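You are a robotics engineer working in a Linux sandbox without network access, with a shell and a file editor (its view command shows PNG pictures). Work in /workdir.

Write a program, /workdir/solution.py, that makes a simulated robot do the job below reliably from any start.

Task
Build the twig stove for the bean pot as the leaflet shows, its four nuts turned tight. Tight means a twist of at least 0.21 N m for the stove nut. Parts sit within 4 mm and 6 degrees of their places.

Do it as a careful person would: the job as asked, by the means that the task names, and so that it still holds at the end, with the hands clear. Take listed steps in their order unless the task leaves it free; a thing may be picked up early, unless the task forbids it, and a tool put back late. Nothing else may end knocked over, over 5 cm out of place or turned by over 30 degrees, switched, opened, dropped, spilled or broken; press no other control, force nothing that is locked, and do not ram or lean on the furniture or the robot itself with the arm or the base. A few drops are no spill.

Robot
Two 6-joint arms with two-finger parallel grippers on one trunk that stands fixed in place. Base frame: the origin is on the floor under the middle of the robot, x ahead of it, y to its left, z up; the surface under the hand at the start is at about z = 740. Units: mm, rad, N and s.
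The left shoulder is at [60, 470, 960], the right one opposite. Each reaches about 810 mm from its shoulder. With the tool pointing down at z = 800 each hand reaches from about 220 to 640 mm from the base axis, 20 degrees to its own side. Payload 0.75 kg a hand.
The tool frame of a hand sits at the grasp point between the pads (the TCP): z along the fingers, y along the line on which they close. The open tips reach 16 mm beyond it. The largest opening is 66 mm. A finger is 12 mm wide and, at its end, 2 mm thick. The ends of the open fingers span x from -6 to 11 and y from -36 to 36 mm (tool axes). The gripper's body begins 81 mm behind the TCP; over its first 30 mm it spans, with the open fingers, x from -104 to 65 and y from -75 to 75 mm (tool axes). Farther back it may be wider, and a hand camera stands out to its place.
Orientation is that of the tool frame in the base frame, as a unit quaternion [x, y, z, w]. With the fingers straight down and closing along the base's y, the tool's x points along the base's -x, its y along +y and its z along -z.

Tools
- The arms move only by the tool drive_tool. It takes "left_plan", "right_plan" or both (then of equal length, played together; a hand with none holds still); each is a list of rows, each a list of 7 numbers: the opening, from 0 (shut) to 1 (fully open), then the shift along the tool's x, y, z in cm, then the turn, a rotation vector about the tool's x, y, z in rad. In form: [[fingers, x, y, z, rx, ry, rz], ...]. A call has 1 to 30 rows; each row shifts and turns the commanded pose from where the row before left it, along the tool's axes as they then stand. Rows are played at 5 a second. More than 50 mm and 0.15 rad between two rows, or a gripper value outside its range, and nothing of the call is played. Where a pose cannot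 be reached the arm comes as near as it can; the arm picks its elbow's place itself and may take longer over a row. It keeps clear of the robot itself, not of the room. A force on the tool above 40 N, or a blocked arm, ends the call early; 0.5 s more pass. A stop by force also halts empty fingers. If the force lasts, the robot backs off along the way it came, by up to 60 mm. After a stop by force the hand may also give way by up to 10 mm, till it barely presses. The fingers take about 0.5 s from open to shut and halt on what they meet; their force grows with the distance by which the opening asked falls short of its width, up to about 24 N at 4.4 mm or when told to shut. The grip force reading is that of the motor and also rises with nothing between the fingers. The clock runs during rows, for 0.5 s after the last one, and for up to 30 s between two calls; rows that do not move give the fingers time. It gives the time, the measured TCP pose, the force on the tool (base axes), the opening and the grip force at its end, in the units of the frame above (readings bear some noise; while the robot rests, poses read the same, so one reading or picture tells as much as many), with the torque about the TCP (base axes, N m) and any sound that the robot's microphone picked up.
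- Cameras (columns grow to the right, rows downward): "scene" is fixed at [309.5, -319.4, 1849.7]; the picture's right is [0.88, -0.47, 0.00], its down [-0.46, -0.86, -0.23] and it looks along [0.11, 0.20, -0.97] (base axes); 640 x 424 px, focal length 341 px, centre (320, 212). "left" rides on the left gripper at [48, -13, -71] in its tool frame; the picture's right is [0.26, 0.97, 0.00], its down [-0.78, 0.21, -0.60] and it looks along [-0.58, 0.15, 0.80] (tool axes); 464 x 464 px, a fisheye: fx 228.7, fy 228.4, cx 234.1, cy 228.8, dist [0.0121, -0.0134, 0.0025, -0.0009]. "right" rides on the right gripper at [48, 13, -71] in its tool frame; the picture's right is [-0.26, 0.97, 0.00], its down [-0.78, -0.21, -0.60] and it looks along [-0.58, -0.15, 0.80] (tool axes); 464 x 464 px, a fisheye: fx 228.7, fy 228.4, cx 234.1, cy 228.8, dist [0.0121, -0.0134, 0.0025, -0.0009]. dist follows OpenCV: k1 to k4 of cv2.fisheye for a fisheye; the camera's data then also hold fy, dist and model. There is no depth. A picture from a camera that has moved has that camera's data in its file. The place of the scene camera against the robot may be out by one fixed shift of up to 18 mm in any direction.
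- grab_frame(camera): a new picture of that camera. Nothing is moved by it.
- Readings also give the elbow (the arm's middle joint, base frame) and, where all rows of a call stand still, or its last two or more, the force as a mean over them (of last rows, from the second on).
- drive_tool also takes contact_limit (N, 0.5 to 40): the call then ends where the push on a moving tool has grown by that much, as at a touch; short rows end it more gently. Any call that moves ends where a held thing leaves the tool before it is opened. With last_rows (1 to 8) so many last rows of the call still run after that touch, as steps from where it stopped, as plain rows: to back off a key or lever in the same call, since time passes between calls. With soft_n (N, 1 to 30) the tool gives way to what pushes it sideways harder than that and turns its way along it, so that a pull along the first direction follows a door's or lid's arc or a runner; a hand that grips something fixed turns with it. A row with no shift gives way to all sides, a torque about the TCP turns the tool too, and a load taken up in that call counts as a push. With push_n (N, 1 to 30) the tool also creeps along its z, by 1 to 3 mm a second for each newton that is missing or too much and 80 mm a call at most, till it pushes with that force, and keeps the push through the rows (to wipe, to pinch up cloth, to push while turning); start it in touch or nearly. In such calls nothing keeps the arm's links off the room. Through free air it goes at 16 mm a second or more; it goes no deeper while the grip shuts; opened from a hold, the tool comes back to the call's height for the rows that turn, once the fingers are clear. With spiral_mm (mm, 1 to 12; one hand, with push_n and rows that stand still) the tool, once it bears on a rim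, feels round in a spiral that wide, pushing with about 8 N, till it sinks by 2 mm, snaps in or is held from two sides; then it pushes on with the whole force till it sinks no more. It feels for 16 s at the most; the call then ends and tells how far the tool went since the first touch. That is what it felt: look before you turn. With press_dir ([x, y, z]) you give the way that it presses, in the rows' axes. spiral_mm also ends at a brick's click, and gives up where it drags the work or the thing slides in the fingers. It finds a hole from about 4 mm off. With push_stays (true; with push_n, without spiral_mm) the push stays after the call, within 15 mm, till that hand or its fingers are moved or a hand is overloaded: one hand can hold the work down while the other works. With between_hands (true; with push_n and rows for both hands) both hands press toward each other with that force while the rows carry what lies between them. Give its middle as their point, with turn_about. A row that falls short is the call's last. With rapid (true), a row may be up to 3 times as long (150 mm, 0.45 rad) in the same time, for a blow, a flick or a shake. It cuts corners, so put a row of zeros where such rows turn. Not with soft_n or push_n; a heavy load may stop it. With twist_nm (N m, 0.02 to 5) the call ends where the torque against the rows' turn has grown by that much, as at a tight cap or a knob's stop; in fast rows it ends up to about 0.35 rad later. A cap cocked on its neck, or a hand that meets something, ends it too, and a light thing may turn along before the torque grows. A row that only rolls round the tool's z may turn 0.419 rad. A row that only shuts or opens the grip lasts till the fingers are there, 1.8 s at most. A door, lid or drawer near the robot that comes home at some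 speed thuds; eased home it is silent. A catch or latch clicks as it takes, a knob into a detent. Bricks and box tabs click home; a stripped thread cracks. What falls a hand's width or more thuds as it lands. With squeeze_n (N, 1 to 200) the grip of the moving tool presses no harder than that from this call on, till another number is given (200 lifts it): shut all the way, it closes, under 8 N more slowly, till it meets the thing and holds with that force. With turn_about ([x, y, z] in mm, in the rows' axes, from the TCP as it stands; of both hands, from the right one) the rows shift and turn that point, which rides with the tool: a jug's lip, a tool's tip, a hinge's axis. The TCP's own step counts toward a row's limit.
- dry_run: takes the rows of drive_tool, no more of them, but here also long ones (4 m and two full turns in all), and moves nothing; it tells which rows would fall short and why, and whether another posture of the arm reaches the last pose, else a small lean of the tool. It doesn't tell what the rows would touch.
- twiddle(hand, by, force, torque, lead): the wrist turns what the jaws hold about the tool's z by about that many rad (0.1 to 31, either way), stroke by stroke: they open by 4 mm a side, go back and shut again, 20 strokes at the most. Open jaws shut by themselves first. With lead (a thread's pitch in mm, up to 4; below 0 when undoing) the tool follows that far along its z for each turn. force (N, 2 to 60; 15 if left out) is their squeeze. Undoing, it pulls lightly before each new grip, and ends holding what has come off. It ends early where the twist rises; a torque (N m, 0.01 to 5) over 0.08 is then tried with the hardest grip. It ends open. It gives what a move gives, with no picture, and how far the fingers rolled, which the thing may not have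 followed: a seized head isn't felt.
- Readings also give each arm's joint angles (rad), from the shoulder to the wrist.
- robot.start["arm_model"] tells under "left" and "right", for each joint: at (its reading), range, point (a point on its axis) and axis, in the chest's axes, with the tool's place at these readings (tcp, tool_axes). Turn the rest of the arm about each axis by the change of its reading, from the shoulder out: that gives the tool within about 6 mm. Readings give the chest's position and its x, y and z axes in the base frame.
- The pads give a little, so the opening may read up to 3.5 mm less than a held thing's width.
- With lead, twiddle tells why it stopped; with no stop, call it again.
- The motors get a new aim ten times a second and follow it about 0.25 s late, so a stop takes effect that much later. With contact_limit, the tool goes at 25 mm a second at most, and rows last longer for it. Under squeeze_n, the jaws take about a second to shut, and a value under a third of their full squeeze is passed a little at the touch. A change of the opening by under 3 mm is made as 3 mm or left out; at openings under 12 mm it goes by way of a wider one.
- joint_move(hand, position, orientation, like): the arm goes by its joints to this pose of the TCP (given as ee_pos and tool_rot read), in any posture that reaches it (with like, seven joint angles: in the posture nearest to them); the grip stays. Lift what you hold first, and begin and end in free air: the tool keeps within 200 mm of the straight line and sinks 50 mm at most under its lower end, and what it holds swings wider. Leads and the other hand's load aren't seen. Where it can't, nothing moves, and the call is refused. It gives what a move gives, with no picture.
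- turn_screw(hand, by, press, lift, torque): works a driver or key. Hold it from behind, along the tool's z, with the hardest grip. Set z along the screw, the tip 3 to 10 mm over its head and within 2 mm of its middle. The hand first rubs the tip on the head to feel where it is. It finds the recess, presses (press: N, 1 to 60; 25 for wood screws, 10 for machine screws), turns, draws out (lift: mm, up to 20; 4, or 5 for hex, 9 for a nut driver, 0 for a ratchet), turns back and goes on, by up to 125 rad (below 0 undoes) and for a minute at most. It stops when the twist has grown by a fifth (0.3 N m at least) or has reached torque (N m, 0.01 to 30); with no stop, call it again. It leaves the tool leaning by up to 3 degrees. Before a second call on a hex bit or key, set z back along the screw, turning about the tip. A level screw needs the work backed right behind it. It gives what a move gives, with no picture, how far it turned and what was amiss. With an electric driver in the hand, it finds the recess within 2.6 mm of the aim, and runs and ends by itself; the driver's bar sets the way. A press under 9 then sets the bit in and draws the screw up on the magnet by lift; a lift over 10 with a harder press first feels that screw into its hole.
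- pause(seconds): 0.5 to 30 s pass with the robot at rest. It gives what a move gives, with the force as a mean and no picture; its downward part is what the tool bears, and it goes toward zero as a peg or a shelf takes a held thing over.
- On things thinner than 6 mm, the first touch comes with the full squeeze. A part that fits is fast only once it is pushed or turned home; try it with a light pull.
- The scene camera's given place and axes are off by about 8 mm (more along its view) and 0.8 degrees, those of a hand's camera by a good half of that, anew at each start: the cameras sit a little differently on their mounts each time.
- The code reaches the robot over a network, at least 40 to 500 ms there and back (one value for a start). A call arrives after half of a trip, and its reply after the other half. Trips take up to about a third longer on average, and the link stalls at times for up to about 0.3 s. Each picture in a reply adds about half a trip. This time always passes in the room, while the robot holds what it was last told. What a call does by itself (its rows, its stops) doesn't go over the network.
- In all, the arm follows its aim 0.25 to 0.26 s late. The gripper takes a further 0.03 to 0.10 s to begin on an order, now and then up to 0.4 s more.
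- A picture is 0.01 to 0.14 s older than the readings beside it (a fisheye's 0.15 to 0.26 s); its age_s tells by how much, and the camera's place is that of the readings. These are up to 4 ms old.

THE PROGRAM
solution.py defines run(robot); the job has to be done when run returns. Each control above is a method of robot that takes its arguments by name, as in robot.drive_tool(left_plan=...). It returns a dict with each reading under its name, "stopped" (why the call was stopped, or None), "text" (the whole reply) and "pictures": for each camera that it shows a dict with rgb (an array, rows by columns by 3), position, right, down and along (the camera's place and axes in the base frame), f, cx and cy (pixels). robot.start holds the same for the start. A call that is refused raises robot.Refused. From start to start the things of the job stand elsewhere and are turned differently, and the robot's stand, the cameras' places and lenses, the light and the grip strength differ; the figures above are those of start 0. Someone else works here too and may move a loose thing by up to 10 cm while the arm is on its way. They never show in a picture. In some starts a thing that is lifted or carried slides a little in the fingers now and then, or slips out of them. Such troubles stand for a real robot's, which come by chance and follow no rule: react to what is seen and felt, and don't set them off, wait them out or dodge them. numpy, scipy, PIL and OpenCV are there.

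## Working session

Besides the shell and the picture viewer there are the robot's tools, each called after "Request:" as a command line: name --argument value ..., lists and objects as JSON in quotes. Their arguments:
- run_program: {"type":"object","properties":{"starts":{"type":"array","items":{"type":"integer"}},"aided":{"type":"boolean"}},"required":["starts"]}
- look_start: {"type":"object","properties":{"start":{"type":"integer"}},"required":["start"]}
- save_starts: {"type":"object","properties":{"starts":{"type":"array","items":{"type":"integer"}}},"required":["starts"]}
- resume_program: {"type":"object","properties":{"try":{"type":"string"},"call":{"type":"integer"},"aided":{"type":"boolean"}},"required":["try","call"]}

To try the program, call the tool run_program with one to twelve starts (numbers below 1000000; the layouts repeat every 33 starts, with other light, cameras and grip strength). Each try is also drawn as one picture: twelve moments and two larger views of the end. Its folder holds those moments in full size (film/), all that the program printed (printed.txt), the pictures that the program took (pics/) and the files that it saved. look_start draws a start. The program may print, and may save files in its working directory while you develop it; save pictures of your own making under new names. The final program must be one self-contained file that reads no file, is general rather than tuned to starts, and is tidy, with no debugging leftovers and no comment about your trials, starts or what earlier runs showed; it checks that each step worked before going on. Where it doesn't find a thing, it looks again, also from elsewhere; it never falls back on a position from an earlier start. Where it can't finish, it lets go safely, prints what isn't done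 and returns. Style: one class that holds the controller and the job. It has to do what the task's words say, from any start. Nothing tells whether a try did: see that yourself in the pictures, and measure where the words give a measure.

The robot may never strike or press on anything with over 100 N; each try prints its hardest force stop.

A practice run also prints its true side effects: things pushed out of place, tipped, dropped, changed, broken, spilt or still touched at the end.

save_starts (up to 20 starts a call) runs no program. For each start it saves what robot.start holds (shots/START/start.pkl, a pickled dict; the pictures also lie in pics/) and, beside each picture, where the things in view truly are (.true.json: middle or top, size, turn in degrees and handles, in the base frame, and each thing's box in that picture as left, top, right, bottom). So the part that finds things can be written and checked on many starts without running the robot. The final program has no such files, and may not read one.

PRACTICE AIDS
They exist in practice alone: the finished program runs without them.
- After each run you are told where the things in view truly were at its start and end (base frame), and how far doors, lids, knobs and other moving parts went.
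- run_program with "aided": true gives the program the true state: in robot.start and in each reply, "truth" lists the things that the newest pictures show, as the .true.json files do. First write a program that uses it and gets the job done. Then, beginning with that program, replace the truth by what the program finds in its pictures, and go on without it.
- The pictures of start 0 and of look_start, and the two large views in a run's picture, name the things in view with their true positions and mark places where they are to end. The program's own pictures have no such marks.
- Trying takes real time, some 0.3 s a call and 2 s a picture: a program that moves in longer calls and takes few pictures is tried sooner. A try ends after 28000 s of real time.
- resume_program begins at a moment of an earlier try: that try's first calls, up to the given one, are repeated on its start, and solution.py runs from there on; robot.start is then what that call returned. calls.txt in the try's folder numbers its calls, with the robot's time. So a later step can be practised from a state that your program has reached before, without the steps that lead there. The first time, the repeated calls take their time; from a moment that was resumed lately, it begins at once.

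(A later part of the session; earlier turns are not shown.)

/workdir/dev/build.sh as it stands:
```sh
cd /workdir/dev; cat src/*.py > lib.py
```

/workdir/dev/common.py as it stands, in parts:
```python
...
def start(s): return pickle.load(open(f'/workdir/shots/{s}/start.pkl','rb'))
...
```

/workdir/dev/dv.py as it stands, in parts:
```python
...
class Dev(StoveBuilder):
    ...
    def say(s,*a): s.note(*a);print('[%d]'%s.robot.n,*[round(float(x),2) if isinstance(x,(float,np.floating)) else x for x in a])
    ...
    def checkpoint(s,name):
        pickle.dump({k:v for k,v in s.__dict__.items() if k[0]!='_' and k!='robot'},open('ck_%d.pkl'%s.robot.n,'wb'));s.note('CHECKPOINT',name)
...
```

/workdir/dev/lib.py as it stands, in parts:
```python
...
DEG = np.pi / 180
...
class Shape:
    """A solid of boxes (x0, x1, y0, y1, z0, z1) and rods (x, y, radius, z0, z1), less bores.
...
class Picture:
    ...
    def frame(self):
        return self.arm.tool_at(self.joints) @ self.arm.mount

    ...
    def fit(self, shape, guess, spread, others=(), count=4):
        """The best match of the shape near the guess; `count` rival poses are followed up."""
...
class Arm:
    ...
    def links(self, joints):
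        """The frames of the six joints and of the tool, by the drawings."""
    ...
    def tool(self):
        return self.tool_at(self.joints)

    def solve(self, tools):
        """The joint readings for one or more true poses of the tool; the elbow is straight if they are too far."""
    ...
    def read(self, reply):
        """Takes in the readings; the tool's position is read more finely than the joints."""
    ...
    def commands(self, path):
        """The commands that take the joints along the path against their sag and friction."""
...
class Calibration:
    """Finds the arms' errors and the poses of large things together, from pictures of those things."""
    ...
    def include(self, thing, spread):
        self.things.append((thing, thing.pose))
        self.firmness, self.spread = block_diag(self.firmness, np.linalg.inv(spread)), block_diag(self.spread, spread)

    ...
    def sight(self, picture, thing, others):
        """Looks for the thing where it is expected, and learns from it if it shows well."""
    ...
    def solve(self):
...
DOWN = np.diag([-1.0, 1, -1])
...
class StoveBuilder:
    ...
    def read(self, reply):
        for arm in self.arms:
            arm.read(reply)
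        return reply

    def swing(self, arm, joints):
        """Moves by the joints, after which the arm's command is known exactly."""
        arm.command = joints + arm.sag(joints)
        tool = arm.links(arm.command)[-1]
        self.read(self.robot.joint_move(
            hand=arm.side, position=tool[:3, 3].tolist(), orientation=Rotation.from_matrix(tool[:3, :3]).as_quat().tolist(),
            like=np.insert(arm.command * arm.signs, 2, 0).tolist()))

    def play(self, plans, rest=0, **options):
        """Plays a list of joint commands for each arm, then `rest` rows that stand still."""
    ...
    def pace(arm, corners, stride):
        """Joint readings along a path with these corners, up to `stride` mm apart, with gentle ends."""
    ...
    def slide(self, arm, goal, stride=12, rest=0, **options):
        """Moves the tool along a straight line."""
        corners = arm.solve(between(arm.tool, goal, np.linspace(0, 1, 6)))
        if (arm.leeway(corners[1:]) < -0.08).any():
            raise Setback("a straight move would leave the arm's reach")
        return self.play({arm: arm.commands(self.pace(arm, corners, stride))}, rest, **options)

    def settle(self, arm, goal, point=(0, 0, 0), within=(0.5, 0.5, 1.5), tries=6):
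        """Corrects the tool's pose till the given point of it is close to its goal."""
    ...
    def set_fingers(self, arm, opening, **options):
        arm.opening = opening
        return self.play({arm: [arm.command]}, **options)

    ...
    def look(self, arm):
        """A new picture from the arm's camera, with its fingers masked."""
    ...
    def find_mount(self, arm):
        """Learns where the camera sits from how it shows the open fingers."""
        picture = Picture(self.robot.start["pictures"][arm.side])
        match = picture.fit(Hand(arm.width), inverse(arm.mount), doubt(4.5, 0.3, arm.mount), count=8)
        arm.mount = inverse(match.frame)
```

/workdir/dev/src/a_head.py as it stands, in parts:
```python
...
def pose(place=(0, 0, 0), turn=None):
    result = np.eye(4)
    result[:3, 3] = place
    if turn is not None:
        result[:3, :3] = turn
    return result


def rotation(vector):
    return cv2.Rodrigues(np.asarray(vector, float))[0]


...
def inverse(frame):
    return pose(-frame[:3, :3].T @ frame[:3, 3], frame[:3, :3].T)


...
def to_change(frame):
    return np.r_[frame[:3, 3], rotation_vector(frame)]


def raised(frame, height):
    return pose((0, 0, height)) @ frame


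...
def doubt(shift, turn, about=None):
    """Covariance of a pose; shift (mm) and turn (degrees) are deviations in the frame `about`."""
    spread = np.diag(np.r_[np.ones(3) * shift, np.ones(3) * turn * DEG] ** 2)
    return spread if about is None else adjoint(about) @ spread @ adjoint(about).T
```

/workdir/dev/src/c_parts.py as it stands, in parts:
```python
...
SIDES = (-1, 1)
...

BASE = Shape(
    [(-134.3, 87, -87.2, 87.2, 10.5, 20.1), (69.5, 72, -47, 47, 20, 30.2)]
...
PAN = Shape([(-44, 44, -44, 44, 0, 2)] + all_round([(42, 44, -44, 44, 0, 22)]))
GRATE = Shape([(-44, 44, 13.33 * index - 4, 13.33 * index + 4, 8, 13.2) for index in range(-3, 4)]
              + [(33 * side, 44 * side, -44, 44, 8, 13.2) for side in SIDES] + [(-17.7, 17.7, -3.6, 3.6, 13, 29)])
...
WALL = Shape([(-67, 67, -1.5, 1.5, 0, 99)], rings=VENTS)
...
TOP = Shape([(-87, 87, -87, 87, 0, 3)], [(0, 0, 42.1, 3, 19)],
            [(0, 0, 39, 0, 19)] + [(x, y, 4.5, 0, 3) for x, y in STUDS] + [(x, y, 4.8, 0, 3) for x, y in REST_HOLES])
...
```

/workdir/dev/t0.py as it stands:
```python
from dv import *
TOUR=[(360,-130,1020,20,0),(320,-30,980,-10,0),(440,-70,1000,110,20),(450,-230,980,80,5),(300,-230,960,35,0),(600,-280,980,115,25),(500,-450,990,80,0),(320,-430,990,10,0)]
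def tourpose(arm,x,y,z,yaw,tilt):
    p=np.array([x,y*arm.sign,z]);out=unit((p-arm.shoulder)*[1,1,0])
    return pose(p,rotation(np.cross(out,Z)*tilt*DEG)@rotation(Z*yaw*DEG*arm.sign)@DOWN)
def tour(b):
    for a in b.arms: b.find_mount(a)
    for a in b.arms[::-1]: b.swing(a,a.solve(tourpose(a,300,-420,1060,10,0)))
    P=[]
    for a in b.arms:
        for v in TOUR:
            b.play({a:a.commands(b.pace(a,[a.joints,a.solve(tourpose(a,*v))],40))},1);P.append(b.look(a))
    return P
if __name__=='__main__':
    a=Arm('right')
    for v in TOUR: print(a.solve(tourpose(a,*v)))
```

View /workdir/view/a.png

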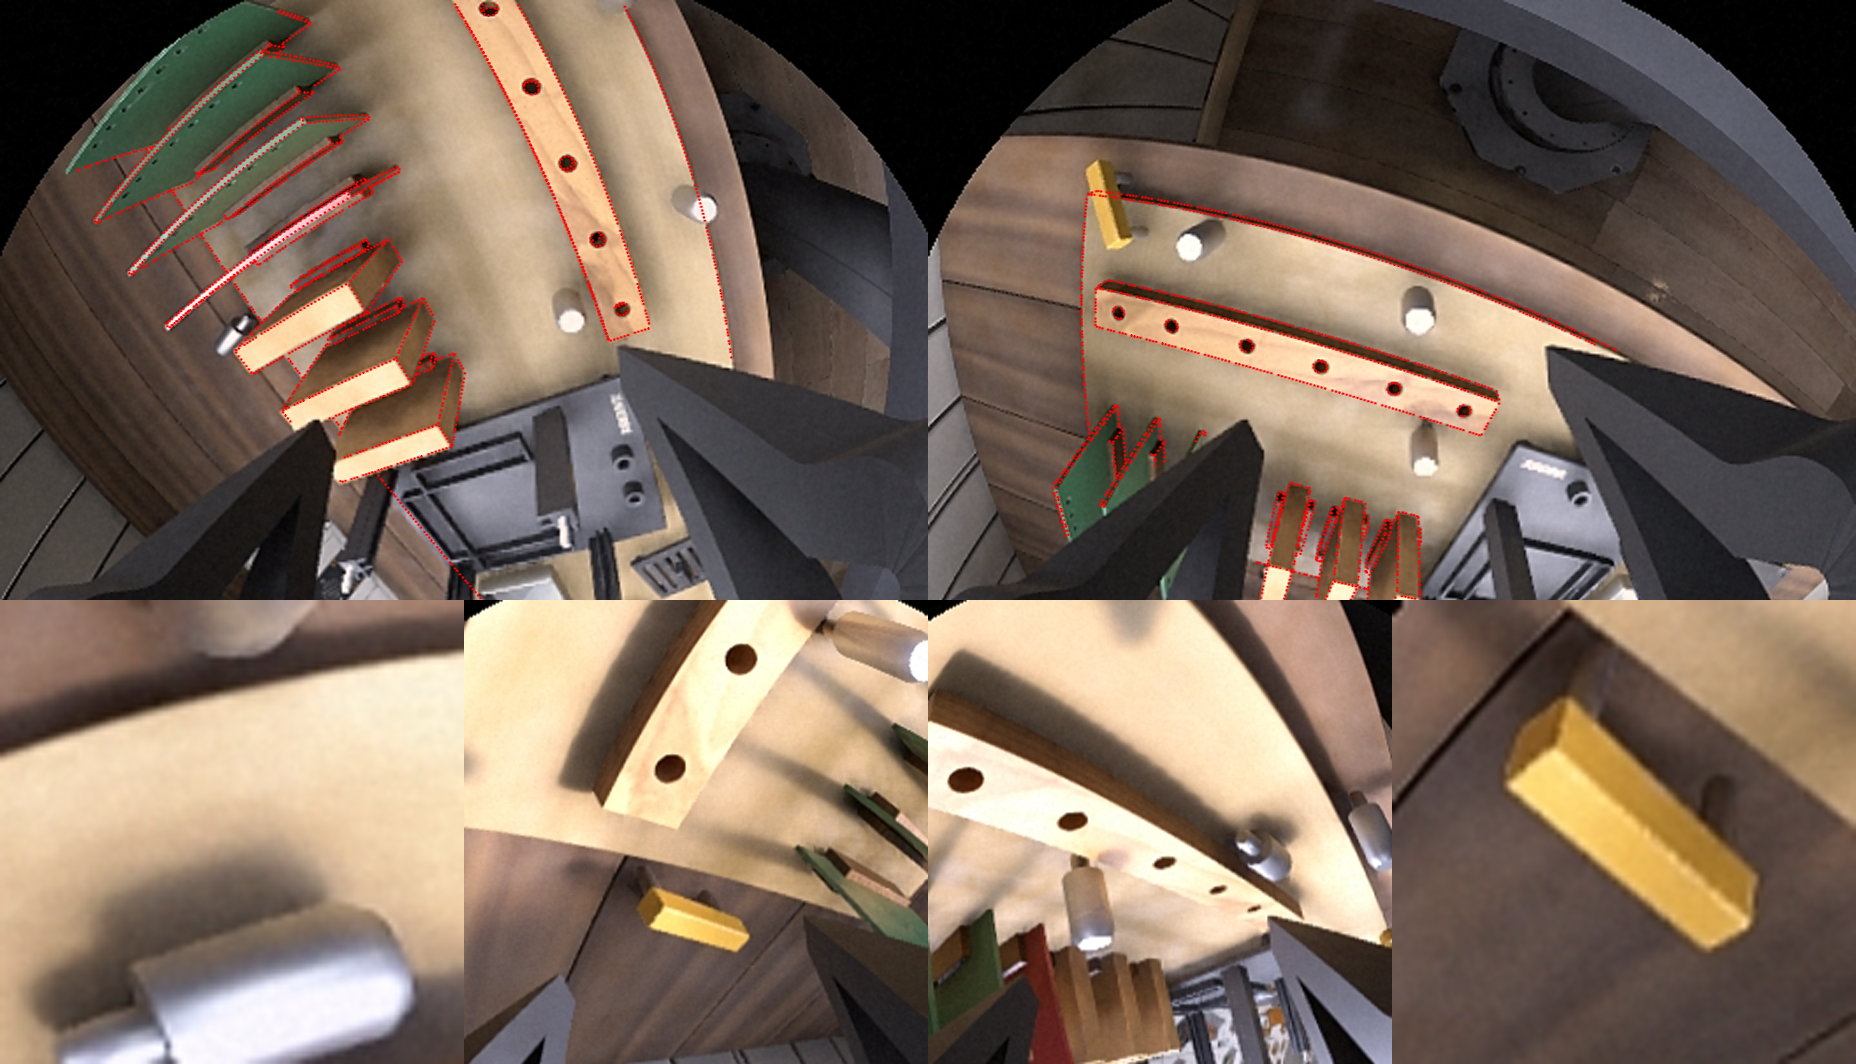

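```bash
cd /workdir/dev; python3 - <<'E'
p='/workdir/dev/src/c_parts.py';s=open(p).read()
s=s.replace('''BASE = Shape(''','''BRICK_RACKS, WALL_RACKS = (-130, -178, -226), (-273, -313, -353, -393)
STRIP_HOLES = (-135, -185, -235, -285, -339, -381)

BOARD = Shape(
    [(-160, 160, -425, 425, -12, 0), (-100, -70, -401, -115, 0, 16)]
    + [(30, 120, y + 2 * side, y + 6.5 * side, 0, 20) for y in WALL_RACKS for side in SIDES]
    + [(50, 110, y + 11 * side, y + 16 * side, 0, 18) for y in BRICK_RACKS for side in SIDES],
    bores=[(-85, y, 4.5, 0.3, 16) for y in STRIP_HOLES])
BASE = Shape(''')
open(p,'w').write(s)
E
sh build.sh
cat > t1.py <<'E'
from t0 import *
import json
class Th:
    def __init__(s,shape,p): s.shape=shape;s.pose=p
def tp(b,name,z,k=0,dy=90):
    t=[t for t in b.robot.start['truth'] if t['name']==name][k];return pose((*t['centre'][:2],z),rotation(Z*(t['yaw']+dy)*DEG))
def grip(point,yaw=0,tilt=0,pinch=(4,0,12)): return pose(point,rotation(Z*yaw*DEG)@DOWN@rotation(-Y*tilt*DEG))@pose(-np.array(pinch))
def jgo(b,a,T,stride=40): b.play({a:a.commands(b.pace(a,[a.joints,a.solve(T)],stride))},1)
def goto(b,a,T,z=930,stride=40):
    if a.tool[2,3]<z-5: b.slide(a,raised(a.tool,z-a.tool[2,3]),25)
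    jgo(b,a,raised(T,max(0,z-T[2,3])),stride)
    if T[2,3]<z: b.slide(a,T,20,1)
def see(b,a,t,sp=doubt(2,1),others=(),p=None):
    p=p or b.look(a);m=p.fit(t.shape,inverse(p.frame)@t.pose,sp,[(o.shape,inverse(p.frame)@o.pose) for o in others])
    b.say('see',m.share,int(m.length),to_change(inverse(t.pose)@p.frame@m.frame)*[1,1,1,57,57,57]);t.pose=p.frame@m.frame;return p
def setup(b):
    b.B=Th(BASE,tp(b,'stove base',752)@pose((23.5,0,0)));b.T=Th(TOP,tp(b,'stove top',762));b.K=Th(BOARD,b.T.pose@pose((-60,-328,-10)))
    b.G=Th(GRATE,tp(b,'fire grate',752));b.P=Th(PAN,tp(b,'ash pan',752))
    for a in b.arms: b.find_mount(a)
    for a in b.arms[::-1]: b.swing(a,a.solve(tourpose(a,300,-420,1060,10,0)))
    c=Calibration(b.arms);L=(b.B,b.T,b.K)
    for t in L: c.include(t,doubt((1,1,.4),(.1,.1,.5)))
    for a in b.arms:
        for i in(2,1,0,3,4,6,7):
            jgo(b,a,tourpose(a,*TOUR[i]));p=b.look(a)
            for t in L: c.sight(p,t,L)
    b.say(np.round(c.misses).astype(int),[np.round(a.errors*1000) for a in b.arms])
    b.checkpoint('calibrated')
def st(b,a,n=''): b.say(n,a.side,a.tool[:3,3],'lead',a.links(a.command)[-1][:3,3]-a.links(a.joints)[-1][:3,3],'F',a.force,'w',a.width,b.robot.last[a.side+'_finger_force'])
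def park(b,a): goto(b,a,tourpose(a,300,-420,1020,10,0))
E
cat > ../solution.py <<'E'
import sys
sys.path.insert(0,'/workdir/dev')
from t1 import *
def run(robot):
    b=Dev(robot);setup(b);L,R=b.arms
    # drag by the front right stud
    g=b.B.pose@grip((-75,-75,130),45)
    R.opening=26;goto(b,R,raised(g,30));see(b,R,b.B);g=b.B.pose@grip((-75,-75,130),45)
    b.slide(R,raised(g,4));b.settle(R,g,within=(1,1,2));b.set_fingers(R,0);st(b,R,'stud')
    goto(b,L,tourpose(L,330,-200,950,70,30))
    for d in ([-15,0,0],[-30,0,0],[-30,15,0],[-30,30,0],[-10,10,0]):
        b.slide(R,pose(d)@g,4,1);st(b,R,d);see(b,L,b.B,doubt((12,12,3),(2,2,5)))
    b.set_fingers(R,26);goto(b,R,tourpose(R,330,-200,950,70,30))
    # grate
    g=lambda:b.G.pose@grip((0,0,20),0)
    L.opening=26;goto(b,L,raised(g(),25));see(b,L,b.G);b.slide(L,raised(g(),3));b.settle(L,g(),within=(1,1,1));b.set_fingers(L,0);st(b,L,'grate');g0=L.tool
    h=inverse(L.tool)@b.G.pose;b.slide(L,raised(g0,40),8,1);st(b,L);b.G.pose=L.tool@h;see(b,L,b.G,doubt(2,3))
    goto(b,L,pose((300,20,1040),DOWN));goto(b,R,pose((300,-90,960),rotation(Z*70*DEG)@DOWN@rotation(-Y*80*DEG)));b.look(R)
    goto(b,L,pose((300,20,1040),rotation(-Z*1.2)@DOWN));b.look(R);park(b,R)
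    goto(b,L,raised(g0,20));b.slide(L,raised(g0,-2),4);b.set_fingers(L,26)
    # top
    g=lambda:b.T.pose@grip((0,40.5,10),0)
    goto(b,L,raised(g(),25));see(b,L,b.T);b.slide(L,raised(g(),3));b.settle(L,g(),within=(1,1,1));b.set_fingers(L,0);st(b,L,'top');g0=L.tool
    h=inverse(L.tool)@b.T.pose
    for z in(15,40,40):
        b.slide(L,raised(g0,z),5,8);st(b,L);b.T.pose=L.tool@h;see(b,L,b.T,doubt(2,5,inverse(h)));h=inverse(L.tool)@b.T.pose
    b.slide(L,raised(g0,-2),4);b.set_fingers(L,26);b.slide(L,raised(g0,40),15,1);b.look(L);park(b,L)
    # wall
    W=Th(WALL,b.K.pose@pose((75,-393,0)))
    g=lambda:W.pose@grip((0,0,82),0)
    goto(b,R,raised(g(),35));see(b,R,W,doubt(2,2));b.slide(R,raised(g(),3));b.settle(R,g(),within=(1,1,1));b.set_fingers(R,0);st(b,R,'wall');g0=R.tool
    h=inverse(R.tool)@W.pose
    for z in(10,120):
        b.slide(R,raised(g0,z),10,2);st(b,R);W.pose=R.tool@h;see(b,R,W,doubt(1.5,3,inverse(h)));h=inverse(R.tool)@W.pose
    b.W=W;b.h=h;b.checkpoint('wall')
E
```

```text
(no output)
```

Request:
run_program --starts '[6]' --aided true

```text
start 6: the program crashed; ended at 77 s after 40 calls; force stops 0; side effects: none; picture: runs/011_start6/film.png
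truly, at the start (base frame, mm): stove base middle [419.0, -108.0, 821.0], turned -90.0 degrees; ash pan middle [477.0, 57.0, 763.0], turned -90.0 degrees; fire grate middle [352.0, 57.0, 766.0], turned -90.0 degrees; fire brick middle [462.0, -238.0, 795.0], turned 0.0 degrees; fire brick middle [462.0, -286.0, 795.0], turned 0.0 degrees; fire brick middle [462.0, -334.0, 795.0], turned 0.0 degrees; stove wall middle [457.0, -501.0, 801.0], turned 0.0 degrees; stove wall middle [457.0, -461.0, 801.0], turned 0.0 degrees; stove wall middle [457.0, -421.0, 801.0], turned 0.0 degrees; stove front middle [457.0, -381.0, 801.0], turned 0.0 degrees; stove top middle [442.0, 220.0, 771.0], turned -90.0 degrees; pot rest middle [554.0, -431.0, 762.0], turned -107.0 degrees; pot rest middle [328.0, -413.0, 774.0], turned 90.0 degrees; pot rest middle [267.0, -376.0, 774.0], turned 169.0 degrees; pot rest middle [209.0, -325.0, 762.0], turned -47.0 degrees; twig bar middle [347.0, -548.0, 758.0], turned -9.0 degrees
truly, at the end (base frame, mm): stove base middle [417.0, -109.0, 821.0], turned -91.0 degrees; ash pan middle [477.0, 57.0, 763.0], turned -90.0 degrees; fire grate middle [352.0, 57.0, 766.0], turned -90.0 degrees; fire brick middle [462.0, -238.0, 795.0], turned 0.0 degrees; fire brick middle [462.0, -286.0, 795.0], turned 0.0 degrees; fire brick middle [462.0, -334.0, 795.0], turned 0.0 degrees; stove wall middle [457.0, -501.0, 801.0], turned 0.0 degrees; stove wall middle [457.0, -461.0, 801.0], turned 0.0 degrees; stove wall middle [457.0, -421.0, 801.0], turned 0.0 degrees; stove front middle [457.0, -381.0, 801.0], turned 0.0 degrees; stove top middle [442.0, 220.0, 771.0], turned -90.0 degrees; pot rest middle [554.0, -431.0, 762.0], turned -107.0 degrees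; pot rest middle [328.0, -413.0, 774.0], turned 90.0 degrees; pot rest middle [267.0, -376.0, 774.0], turned 169.0 degrees; pot rest middle [209.0, -325.0, 762.0], turned -47.0 degrees; stove nut middle [233.0, 76.0, 759.0], turned -128.0 degrees
[30] [ 2  1  5  5  5 11  0  1  2  2  1  1  2  2  3  7  8 14  5  1  1  1  2  2  1  0  1  1  1  1  0  2  1  1  1  3] [array([ -8.,  19., -14.,  48.,  54.,  -0.,   2., -15.,   0.,   4.]), array([  5., -17.,   4.,  19., -23.,  97.,   9.,   1.,  -2.,   1.])]
[33] see 0.68 2445 [ 0.02 -0.07  0.77 -0.37  0.05  0.11]
[36] stud right [ 370.47 -178.22  894.64] lead [1.29 0.35 2.34] F [ 0.3 -0.4  5.3] w 5.3 22.9
[38] [-15, 0, 0] right [ 367.87 -180.66  895.88] lead [-10.65   3.91  11.25] F [18.4 13.4 -7.1] w 5.3 23.0
[39] see 0.51 2246 [-0.18 -2.77 -0.57  0.4   0.71 -0.04]
Traceback (most recent call last):
  File "solution.py", line 12, in run
    b.slide(R,pose(d)@g,4,1);st(b,R,d);see(b,L,b.B,doubt((12,12,3),(2,2,5)))
    ~~~~~~~^^^^^^^^^^^^^^^^^
  File "/workdir/dev/lib.py", line 771, in slide
    return self.play({arm: arm.commands(self.pace(arm, corners, stride))}, rest, **options)
           ~~~~~~~~~^^^^^^^^^^^^^^^^^^^^^^^^^^^^^^^^^^^^^^^^^^^^^^^^^^^^^^^^^^^^^^^^^^^^^^^
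  File "/workdir/dev/lib.py", line 750, in play
    raise Setback(reply["stopped"] or "a pose was out of reach")
lib.Setback: stopped in row 9 (right hand): the held thing left the tool; the commanded pose is now the measured one
```

```bash
cd /workdir; ls; ls dev dev/src runs; wc -l dev/src/*.py dev/*.py; cat solution.py
```

```text
dev
pics
runs
shots
solution.py
start0
view
dev:
__pycache__
an.py
b0.py
b1.pkl
b1.py
build.sh
c1.py
common.py
dv.py
ex.py
f1.py
f2.py
geo.py
k1.py
lib.py
m1.py
m2.py
m3.py
mv.py
s1.py
s2.py
src
t0.py
t1.py

dev/src:
a_head.py
b_shape.py
c_parts.py
d_vision.py
e_arm.py
f_calib.py
g_robot.py

runs:
002_start1
004_start0
005_start6
006_start6
007_start30
007_start6
008_start41
008_start6
009_start41
010_start10
010_start11
010_start18
010_start2
010_start21
010_start29
011_start6
    89 dev/src/a_head.py
   121 dev/src/b_shape.py
    52 dev/src/c_parts.py
   219 dev/src/d_vision.py
   163 dev/src/e_arm.py
    56 dev/src/f_calib.py
   110 dev/src/g_robot.py
    20 dev/an.py
    35 dev/b0.py
    26 dev/b1.py
    29 dev/c1.py
    26 dev/common.py
    39 dev/dv.py
    70 dev/ex.py
    36 dev/f1.py
    44 dev/f2.py
    28 dev/geo.py
    18 dev/k1.py
   810 dev/lib.py
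    36 dev/m1.py
     6 dev/m2.py
    18 dev/m3.py
    46 dev/mv.py
    12 dev/s1.py
    13 dev/s2.py
    16 dev/t0.py
    30 dev/t1.py
  2168 total
import sys
sys.path.insert(0,'/workdir/dev')
from t1 import *
def run(robot):
    b=Dev(robot);setup(b);L,R=b.arms
    # drag by the front right stud
    g=b.B.pose@grip((-75,-75,130),45)
    R.opening=26;goto(b,R,raised(g,30));see(b,R,b.B);g=b.B.pose@grip((-75,-75,130),45)
    b.slide(R,raised(g,4));b.settle(R,g,within=(1,1,2));b.set_fingers(R,0);st(b,R,'stud')
    goto(b,L,tourpose(L,330,-200,950,70,30))
    for d in ([-15,0,0],[-30,0,0],[-30,15,0],[-30,30,0],[-10,10,0]):
        b.slide(R,pose(d)@g,4,1);st(b,R,d);see(b,L,b.B,doubt((12,12,3),(2,2,5)))
    b.set_fingers(R,26);goto(b,R,tourpose(R,330,-200,950,70,30))
    # grate
    g=lambda:b.G.pose@grip((0,0,20),0)
    L.opening=26;goto(b,L,raised(g(),25));see(b,L,b.G);b.slide(L,raised(g(),3));b.settle(L,g(),within=(1,1,1));b.set_fingers(L,0);st(b,L,'grate');g0=L.tool
    h=inverse(L.tool)@b.G.pose;b.slide(L,raised(g0,40),8,1);st(b,L);b.G.pose=L.tool@h;see(b,L,b.G,doubt(2,3))
    goto(b,L,pose((300,20,1040),DOWN));goto(b,R,pose((300,-90,960),rotation(Z*70*DEG)@DOWN@rotation(-Y*80*DEG)));b.look(R)
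    goto(b,L,pose((300,20,1040),rotation(-Z*1.2)@DOWN));b.look(R);park(b,R)
    goto(b,L,raised(g0,20));b.slide(L,raised(g0,-2),4);b.set_fingers(L,26)
    # top
    g=lambda:b.T.pose@grip((0,40.5,10),0)
    goto(b,L,raised(g(),25));see(b,L,b.T);b.slide(L,raised(g(),3));b.settle(L,g(),within=(1,1,1));b.set_fingers(L,0);st(b,L,'top');g0=L.tool
    h=inverse(L.tool)@b.T.pose
    for z in(15,40,40):
        b.slide(L,raised(g0,z),5,8);st(b,L);b.T.pose=L.tool@h;see(b,L,b.T,doubt(2,5,inverse(h)));h=inverse(L.tool)@b.T.pose
    b.slide(L,raised(g0,-2),4);b.set_fingers(L,26);b.slide(L,raised(g0,40),15,1);b.look(L);park(b,L)
    # wall
    W=Th(WALL,b.K.pose@pose((75,-393,0)))
    g=lambda:W.pose@grip((0,0,82),0)
    goto(b,R,raised(g(),35));see(b,R,W,doubt(2,2));b.slide(R,raised(g(),3));b.settle(R,g(),within=(1,1,1));b.set_fingers(R,0);st(b,R,'wall');g0=R.tool
    h=inverse(R.tool)@W.pose
    for z in(10,120):
        b.slide(R,raised(g0,z),10,2);st(b,R);W.pose=R.tool@h;see(b,R,W,doubt(1.5,3,inverse(h)));h=inverse(R.tool)@W.pose
    b.W=W;b.h=h;b.checkpoint('wall')
```

```bash
cd /workdir/dev; cat src/a_head.py src/b_shape.py src/c_parts.py
```

```text
"""Builds the twig stove with two arms, guided by the hand cameras.

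Lengths are in mm and angles in rad. A pose is a 4 x 4 matrix that takes points of a frame into
its parent's; a small change of pose is six numbers, a shift and a rotation vector.
"""
import itertools
from functools import cached_property

import cv2
import numpy as np
from scipy.linalg import block_diag
from scipy.spatial.transform import Rotation

cv2.setNumThreads(1)

DEG = np.pi / 180
X, Y, Z = np.eye(3)


# ------------------------------------------------------------------------------------- poses

def pose(place=(0, 0, 0), turn=None):
    result = np.eye(4)
    result[:3, 3] = place
    if turn is not None:
        result[:3, :3] = turn
    return result


def rotation(vector):
    return cv2.Rodrigues(np.asarray(vector, float))[0]


def rotation_vector(matrix):
    return Rotation.from_matrix(matrix[:3, :3]).as_rotvec()


def turned(vector):
    return pose(turn=rotation(vector))


def inverse(frame):
    return pose(-frame[:3, :3].T @ frame[:3, 3], frame[:3, :3].T)


def carry(frame, points):
    return np.asarray(points) @ frame[:3, :3].T + frame[:3, 3]


def from_change(change):
    return pose(change[:3], rotation(change[3:]))


def to_change(frame):
    return np.r_[frame[:3, 3], rotation_vector(frame)]


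def raised(frame, height):
    return pose((0, 0, height)) @ frame


def between(start, end, shares):
    """Poses on the straight way from one pose to another."""
    twist = rotation_vector(end @ inverse(start))
    return np.array([pose(start[:3, 3] + share * (end - start)[:3, 3], rotation(share * twist) @ start[:3, :3])
                     for share in shares])


def norm(vectors):
    return np.linalg.norm(vectors, axis=-1)


def unit(vectors):
    return vectors / (norm(vectors)[..., None] + 1e-12)


def adjoint(frame):
    """Takes a small change of pose from a frame into its parent."""
    result = np.kron(np.eye(2), frame[:3, :3])
    result[:3, 3:] = np.cross(frame[:3, 3], frame[:3, :3].T).T
    return result


def doubt(shift, turn, about=None):
    """Covariance of a pose; shift (mm) and turn (degrees) are deviations in the frame `about`."""
    spread = np.diag(np.r_[np.ones(3) * shift, np.ones(3) * turn * DEG] ** 2)
    return spread if about is None else adjoint(about) @ spread @ adjoint(about).T


# ------------------------------------------------------------------------------------ shapes

class Shape:
    """A solid of boxes (x0, x1, y0, y1, z0, z1) and rods (x, y, radius, z0, z1), less bores.

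    Bores are given like rods. Rings (centre, axis, radius) are further outlines on its faces.
    """

    def __init__(self, boxes=(), rods=(), bores=(), rings=(), step=2.5):
        boxes = np.sort(np.array(boxes, float).reshape(-1, 3, 2))
        self.low, self.high = boxes[..., 0], boxes[..., 1]
        self.rods = np.array(rods, float).reshape(-1, 5)
        self.bores = np.array(bores, float).reshape(-1, 5)
        self.rings = rings
        self.step = step
        corners = [self.low, self.high]
        for x, y, radius, z0, z1 in self.rods:
            corners.append([[x - radius, y - radius, z0], [x + radius, y + radius, z1]])
        corners = np.vstack(corners)
        self.bounds = np.array([corners.min(0), corners.max(0)])
        self.middle = self.bounds.mean(0)
        self.radius = norm(self.bounds[1] - self.middle)

    @staticmethod
    def _rod_distance(points, rods):
        across = np.hypot(points[:, None, 0] - rods[:, 0], points[:, None, 1] - rods[:, 1]) - rods[:, 2]
        along = np.maximum(rods[:, 3] - points[:, None, 2], points[:, None, 2] - rods[:, 4])
        outside = np.hypot(np.maximum(across, 0), np.maximum(along, 0))
        return (outside + np.minimum(np.maximum(across, along), 0)).min(1, initial=1e6)

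    def distance(self, points):
        """Distance of each point from the surface, below zero inside."""
        beyond = np.maximum(self.low - points[:, None], points[:, None] - self.high)
        boxes = norm(np.maximum(beyond, 0)) + np.minimum(beyond.max(2), 0)
        solid = np.minimum(boxes.min(1, initial=1e6), self._rod_distance(points, self.rods))
        return np.maximum(solid, -self._rod_distance(points, self.bores))

    def _line(self, start, end):
        count = max(1, round(norm(end - start) / self.step))
        share = (np.arange(count)[:, None] + 0.5) / count
        return start + share * (end - start), np.tile((end - start) / count, (count, 1))

    def _circle(self, centre, axis, radius):
        count = max(12, round(2 * np.pi * radius / self.step))
        angle = np.arange(count)[:, None] * 2 * np.pi / count
        first = np.roll(axis, 1)
        outward = np.cos(angle) * first + np.sin(angle) * np.cross(axis, first)
        return centre + radius * outward, np.cross(axis, outward) * 2 * np.pi * radius / count, outward

    @cached_property
    def creases(self):
        """Points on the solid's edges, each with the short piece of edge that it stands for."""
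        pieces = []
        for low, high in zip(self.low, self.high):
            for axis, first, second in itertools.product(range(3), (0, 1), (0, 1)):
                start = np.where(np.roll([0, first, second], axis), high, low)
                end = np.where(np.roll([1, first, second], axis), high, low)
                points, runs = self._line(start, end)
                pieces.append((points, runs, np.tile(np.roll(Y, axis), (len(points), 1))))
        for x, y, radius, *heights in np.vstack([self.rods, self.bores]):
            pieces += [self._circle(np.array([x, y, z]), Z, radius) for z in heights]
        points, runs, first = (np.vstack(column) for column in zip(*pieces))
        second = np.cross(unit(runs), first)
        filled = sum(self.distance(points + a * first + b * second) < 0
                     for a, b in itertools.product((-0.2, 0.2), repeat=2))
        rings = [self._circle(np.array(centre, float), axis, radius) for centre, axis, radius in self.rings]
        return (np.vstack([points[filled % 2 == 1]] + [ring[0] for ring in rings]),
                np.vstack([runs[filled % 2 == 1]] + [ring[1] for ring in rings]))

    def outline(self, eye):
        """The edges and rod flanks that show from this point."""
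        pieces = [self.creases]
        for x, y, radius, z0, z1 in self.rods:
            away = np.hypot(eye[0] - x, eye[1] - y)
            if away > 1.2 * radius:
                for side in (-1, 1):
                    angle = np.arctan2(eye[1] - y, eye[0] - x) + side * np.arccos(radius / away)
                    foot = np.array([x + radius * np.cos(angle), y + radius * np.sin(angle), 0])
                    pieces.append(self._line(foot + z0 * Z, foot + z1 * Z))
        points, runs = (np.vstack(column) for column in zip(*pieces))
        shown = ~self.hides(points, eye)
        return points[shown], runs[shown]

    @staticmethod
    def _through_circles(points, ways, rods):
        dx, dy = points[:, :1] - rods[:, 0], points[:, 1:2] - rods[:, 1]
        square = ways[:, :1] ** 2 + ways[:, 1:2] ** 2
        nearest = -(dx * ways[:, :1] + dy * ways[:, 1:2]) / square
        half = np.sqrt(np.maximum(nearest ** 2 - (dx * dx + dy * dy - rods[:, 2] ** 2) / square, 0))
        return nearest - half, nearest + half

    @staticmethod
    def _through_slabs(points, ways, low, high):
        enter, leave = 0.0, np.inf
        for axis in range(points.shape[1]):
            first = (low[:, axis] - points[:, axis, None]) / ways[:, axis, None]
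            second = (high[:, axis] - points[:, axis, None]) / ways[:, axis, None]
            enter = np.maximum(enter, np.minimum(first, second))
            leave = np.minimum(leave, np.maximum(first, second))
        return enter, leave

    def hides(self, points, eye, margin=-0.05):
        """Which points the solid, grown by the margin, hides from the eye."""
        ways = unit(eye - points) + 1e-9
        enter, leave = self._through_slabs(points, ways, self.bounds[:1] - margin, self.bounds[1:] + margin)
        hidden = (enter < leave)[:, 0]
        points, ways = points[hidden], ways[hidden]
        rods = self.rods + margin * np.array([0, 0, 1, -1, 1])
        box_in, box_out = self._through_slabs(points, ways, self.low - margin, self.high + margin)
        end_in, end_out = self._through_slabs(points[:, 2:], ways[:, 2:], rods[:, 3:4], rods[:, 4:])
        rod_in, rod_out = self._through_circles(points, ways, rods)
        enter = np.hstack([box_in, np.maximum(end_in, rod_in)])
        leave = np.hstack([box_out, np.minimum(end_out, rod_out)])
        struck = (enter < leave) & (enter < norm(eye - points)[:, None])
        for bore in self.bores - margin * np.array([0, 0, 1, 0, 0]):
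            bore_in, bore_out = self._through_circles(points, ways, bore[None])
            struck &= (enter < bore_in) | (leave > bore_out)
        hidden[hidden] = struck.any(1)
        return hidden


# ------------------------------------------------------------------------------------- parts

def mirrored(boxes):
    """The boxes and their mirror images to the left and right."""
    return [(x0, x1, side * y0, side * y1, z0, z1) for x0, x1, y0, y1, z0, z1 in boxes for side in SIDES]


def all_round(boxes):
    """The boxes and their copies on the other three sides of a square."""
    result = list(boxes)
    for _ in range(3):
        boxes = [(-y0, -y1, x0, x1, z0, z1) for x0, x1, y0, y1, z0, z1 in boxes]
        result += boxes
    return result


SIDES = (-1, 1)
TABLE, BOARD_TOP = 740.0, 752.0
STUDS = [(75 * x, 75 * y) for x in SIDES for y in SIDES]
REST_HOLES = [(61, 0), (0, 61), (-61, 0), (0, -61)]
VENTS = [((14.5 * index, 1.5 * side, 89), Y, 2.7) for index in range(-3, 4) for side in SIDES]

BRICK_RACKS, WALL_RACKS = (-130, -178, -226), (-273, -313, -353, -393)
STRIP_HOLES = (-135, -185, -235, -285, -339, -381)

BOARD = Shape(
    [(-160, 160, -425, 425, -12, 0), (-100, -70, -401, -115, 0, 16)]
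    + [(30, 120, y + 2 * side, y + 6.5 * side, 0, 20) for y in WALL_RACKS for side in SIDES]
    + [(50, 110, y + 11 * side, y + 16 * side, 0, 18) for y in BRICK_RACKS for side in SIDES],
    bores=[(-85, y, 4.5, 0.3, 16) for y in STRIP_HOLES])
BASE = Shape(
    [(-134.3, 87, -87.2, 87.2, 10.5, 20.1), (69.5, 72, -47, 47, 20, 30.2)]
    + mirrored([(-47, 47, 69.5, 72, 20, 30.2), (46, 72, 44.4, 47, 20, 30.2),
                (44.4, 47, 46, 72, 20, 30.2), (-47, -44.4, 46, 72, 20, 30.2)])
    + all_round([(46, 48.5, -48.5, 48.5, 20, 30.2), (68.2, 82, 68.2, 82, 20, 120)]
                + mirrored([(60.5, 75, 69.5, 72.6, 20, 119), (60.5, 75, 77.5, 80.5, 20, 119)])),
    [(x, y, 3, 120, 139) for x, y in STUDS] + [(-113.2, 21 * side, 9, 20, 33.8) for side in SIDES],
    [(-113.2, 21 * side, 4.5, 20.1, 33.8) for side in SIDES])
PAN = Shape([(-44, 44, -44, 44, 0, 2)] + all_round([(42, 44, -44, 44, 0, 22)]))
GRATE = Shape([(-44, 44, 13.33 * index - 4, 13.33 * index + 4, 8, 13.2) for index in range(-3, 4)]
              + [(33 * side, 44 * side, -44, 44, 8, 13.2) for side in SIDES] + [(-17.7, 17.7, -3.6, 3.6, 13, 29)])
BRICK = Shape([(-43, 43, -9, 9, 0, 86)])
WALL = Shape([(-67, 67, -1.5, 1.5, 0, 99)], rings=VENTS)
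FRONT = Shape([(-67, 67, -1.5, 1.5, 0, 31), (-67, 67, -1.5, 1.5, 79.3, 99)]
              + [(34 * side, 67 * side, -1.5, 1.5, 0, 99) for side in SIDES], rings=VENTS)
TOP = Shape([(-87, 87, -87, 87, 0, 3)], [(0, 0, 42.1, 3, 19)],
            [(0, 0, 39, 0, 19)] + [(x, y, 4.5, 0, 3) for x, y in STUDS] + [(x, y, 4.8, 0, 3) for x, y in REST_HOLES])
NUT = Shape(rods=[(0, 0, 13, 0, 14)], bores=[(0, 0, 3, 0, 14)], step=1)
REST = Shape(rods=[(0, 0, 4, 0, 13), (0, 0, 9.5, 13, 45)], step=1)
BAR = Shape([(-29, 29, -6, 6, 24, 36)], [(21 * side, 0, 3.8, 0, 24) for side in SIDES], step=1)
```

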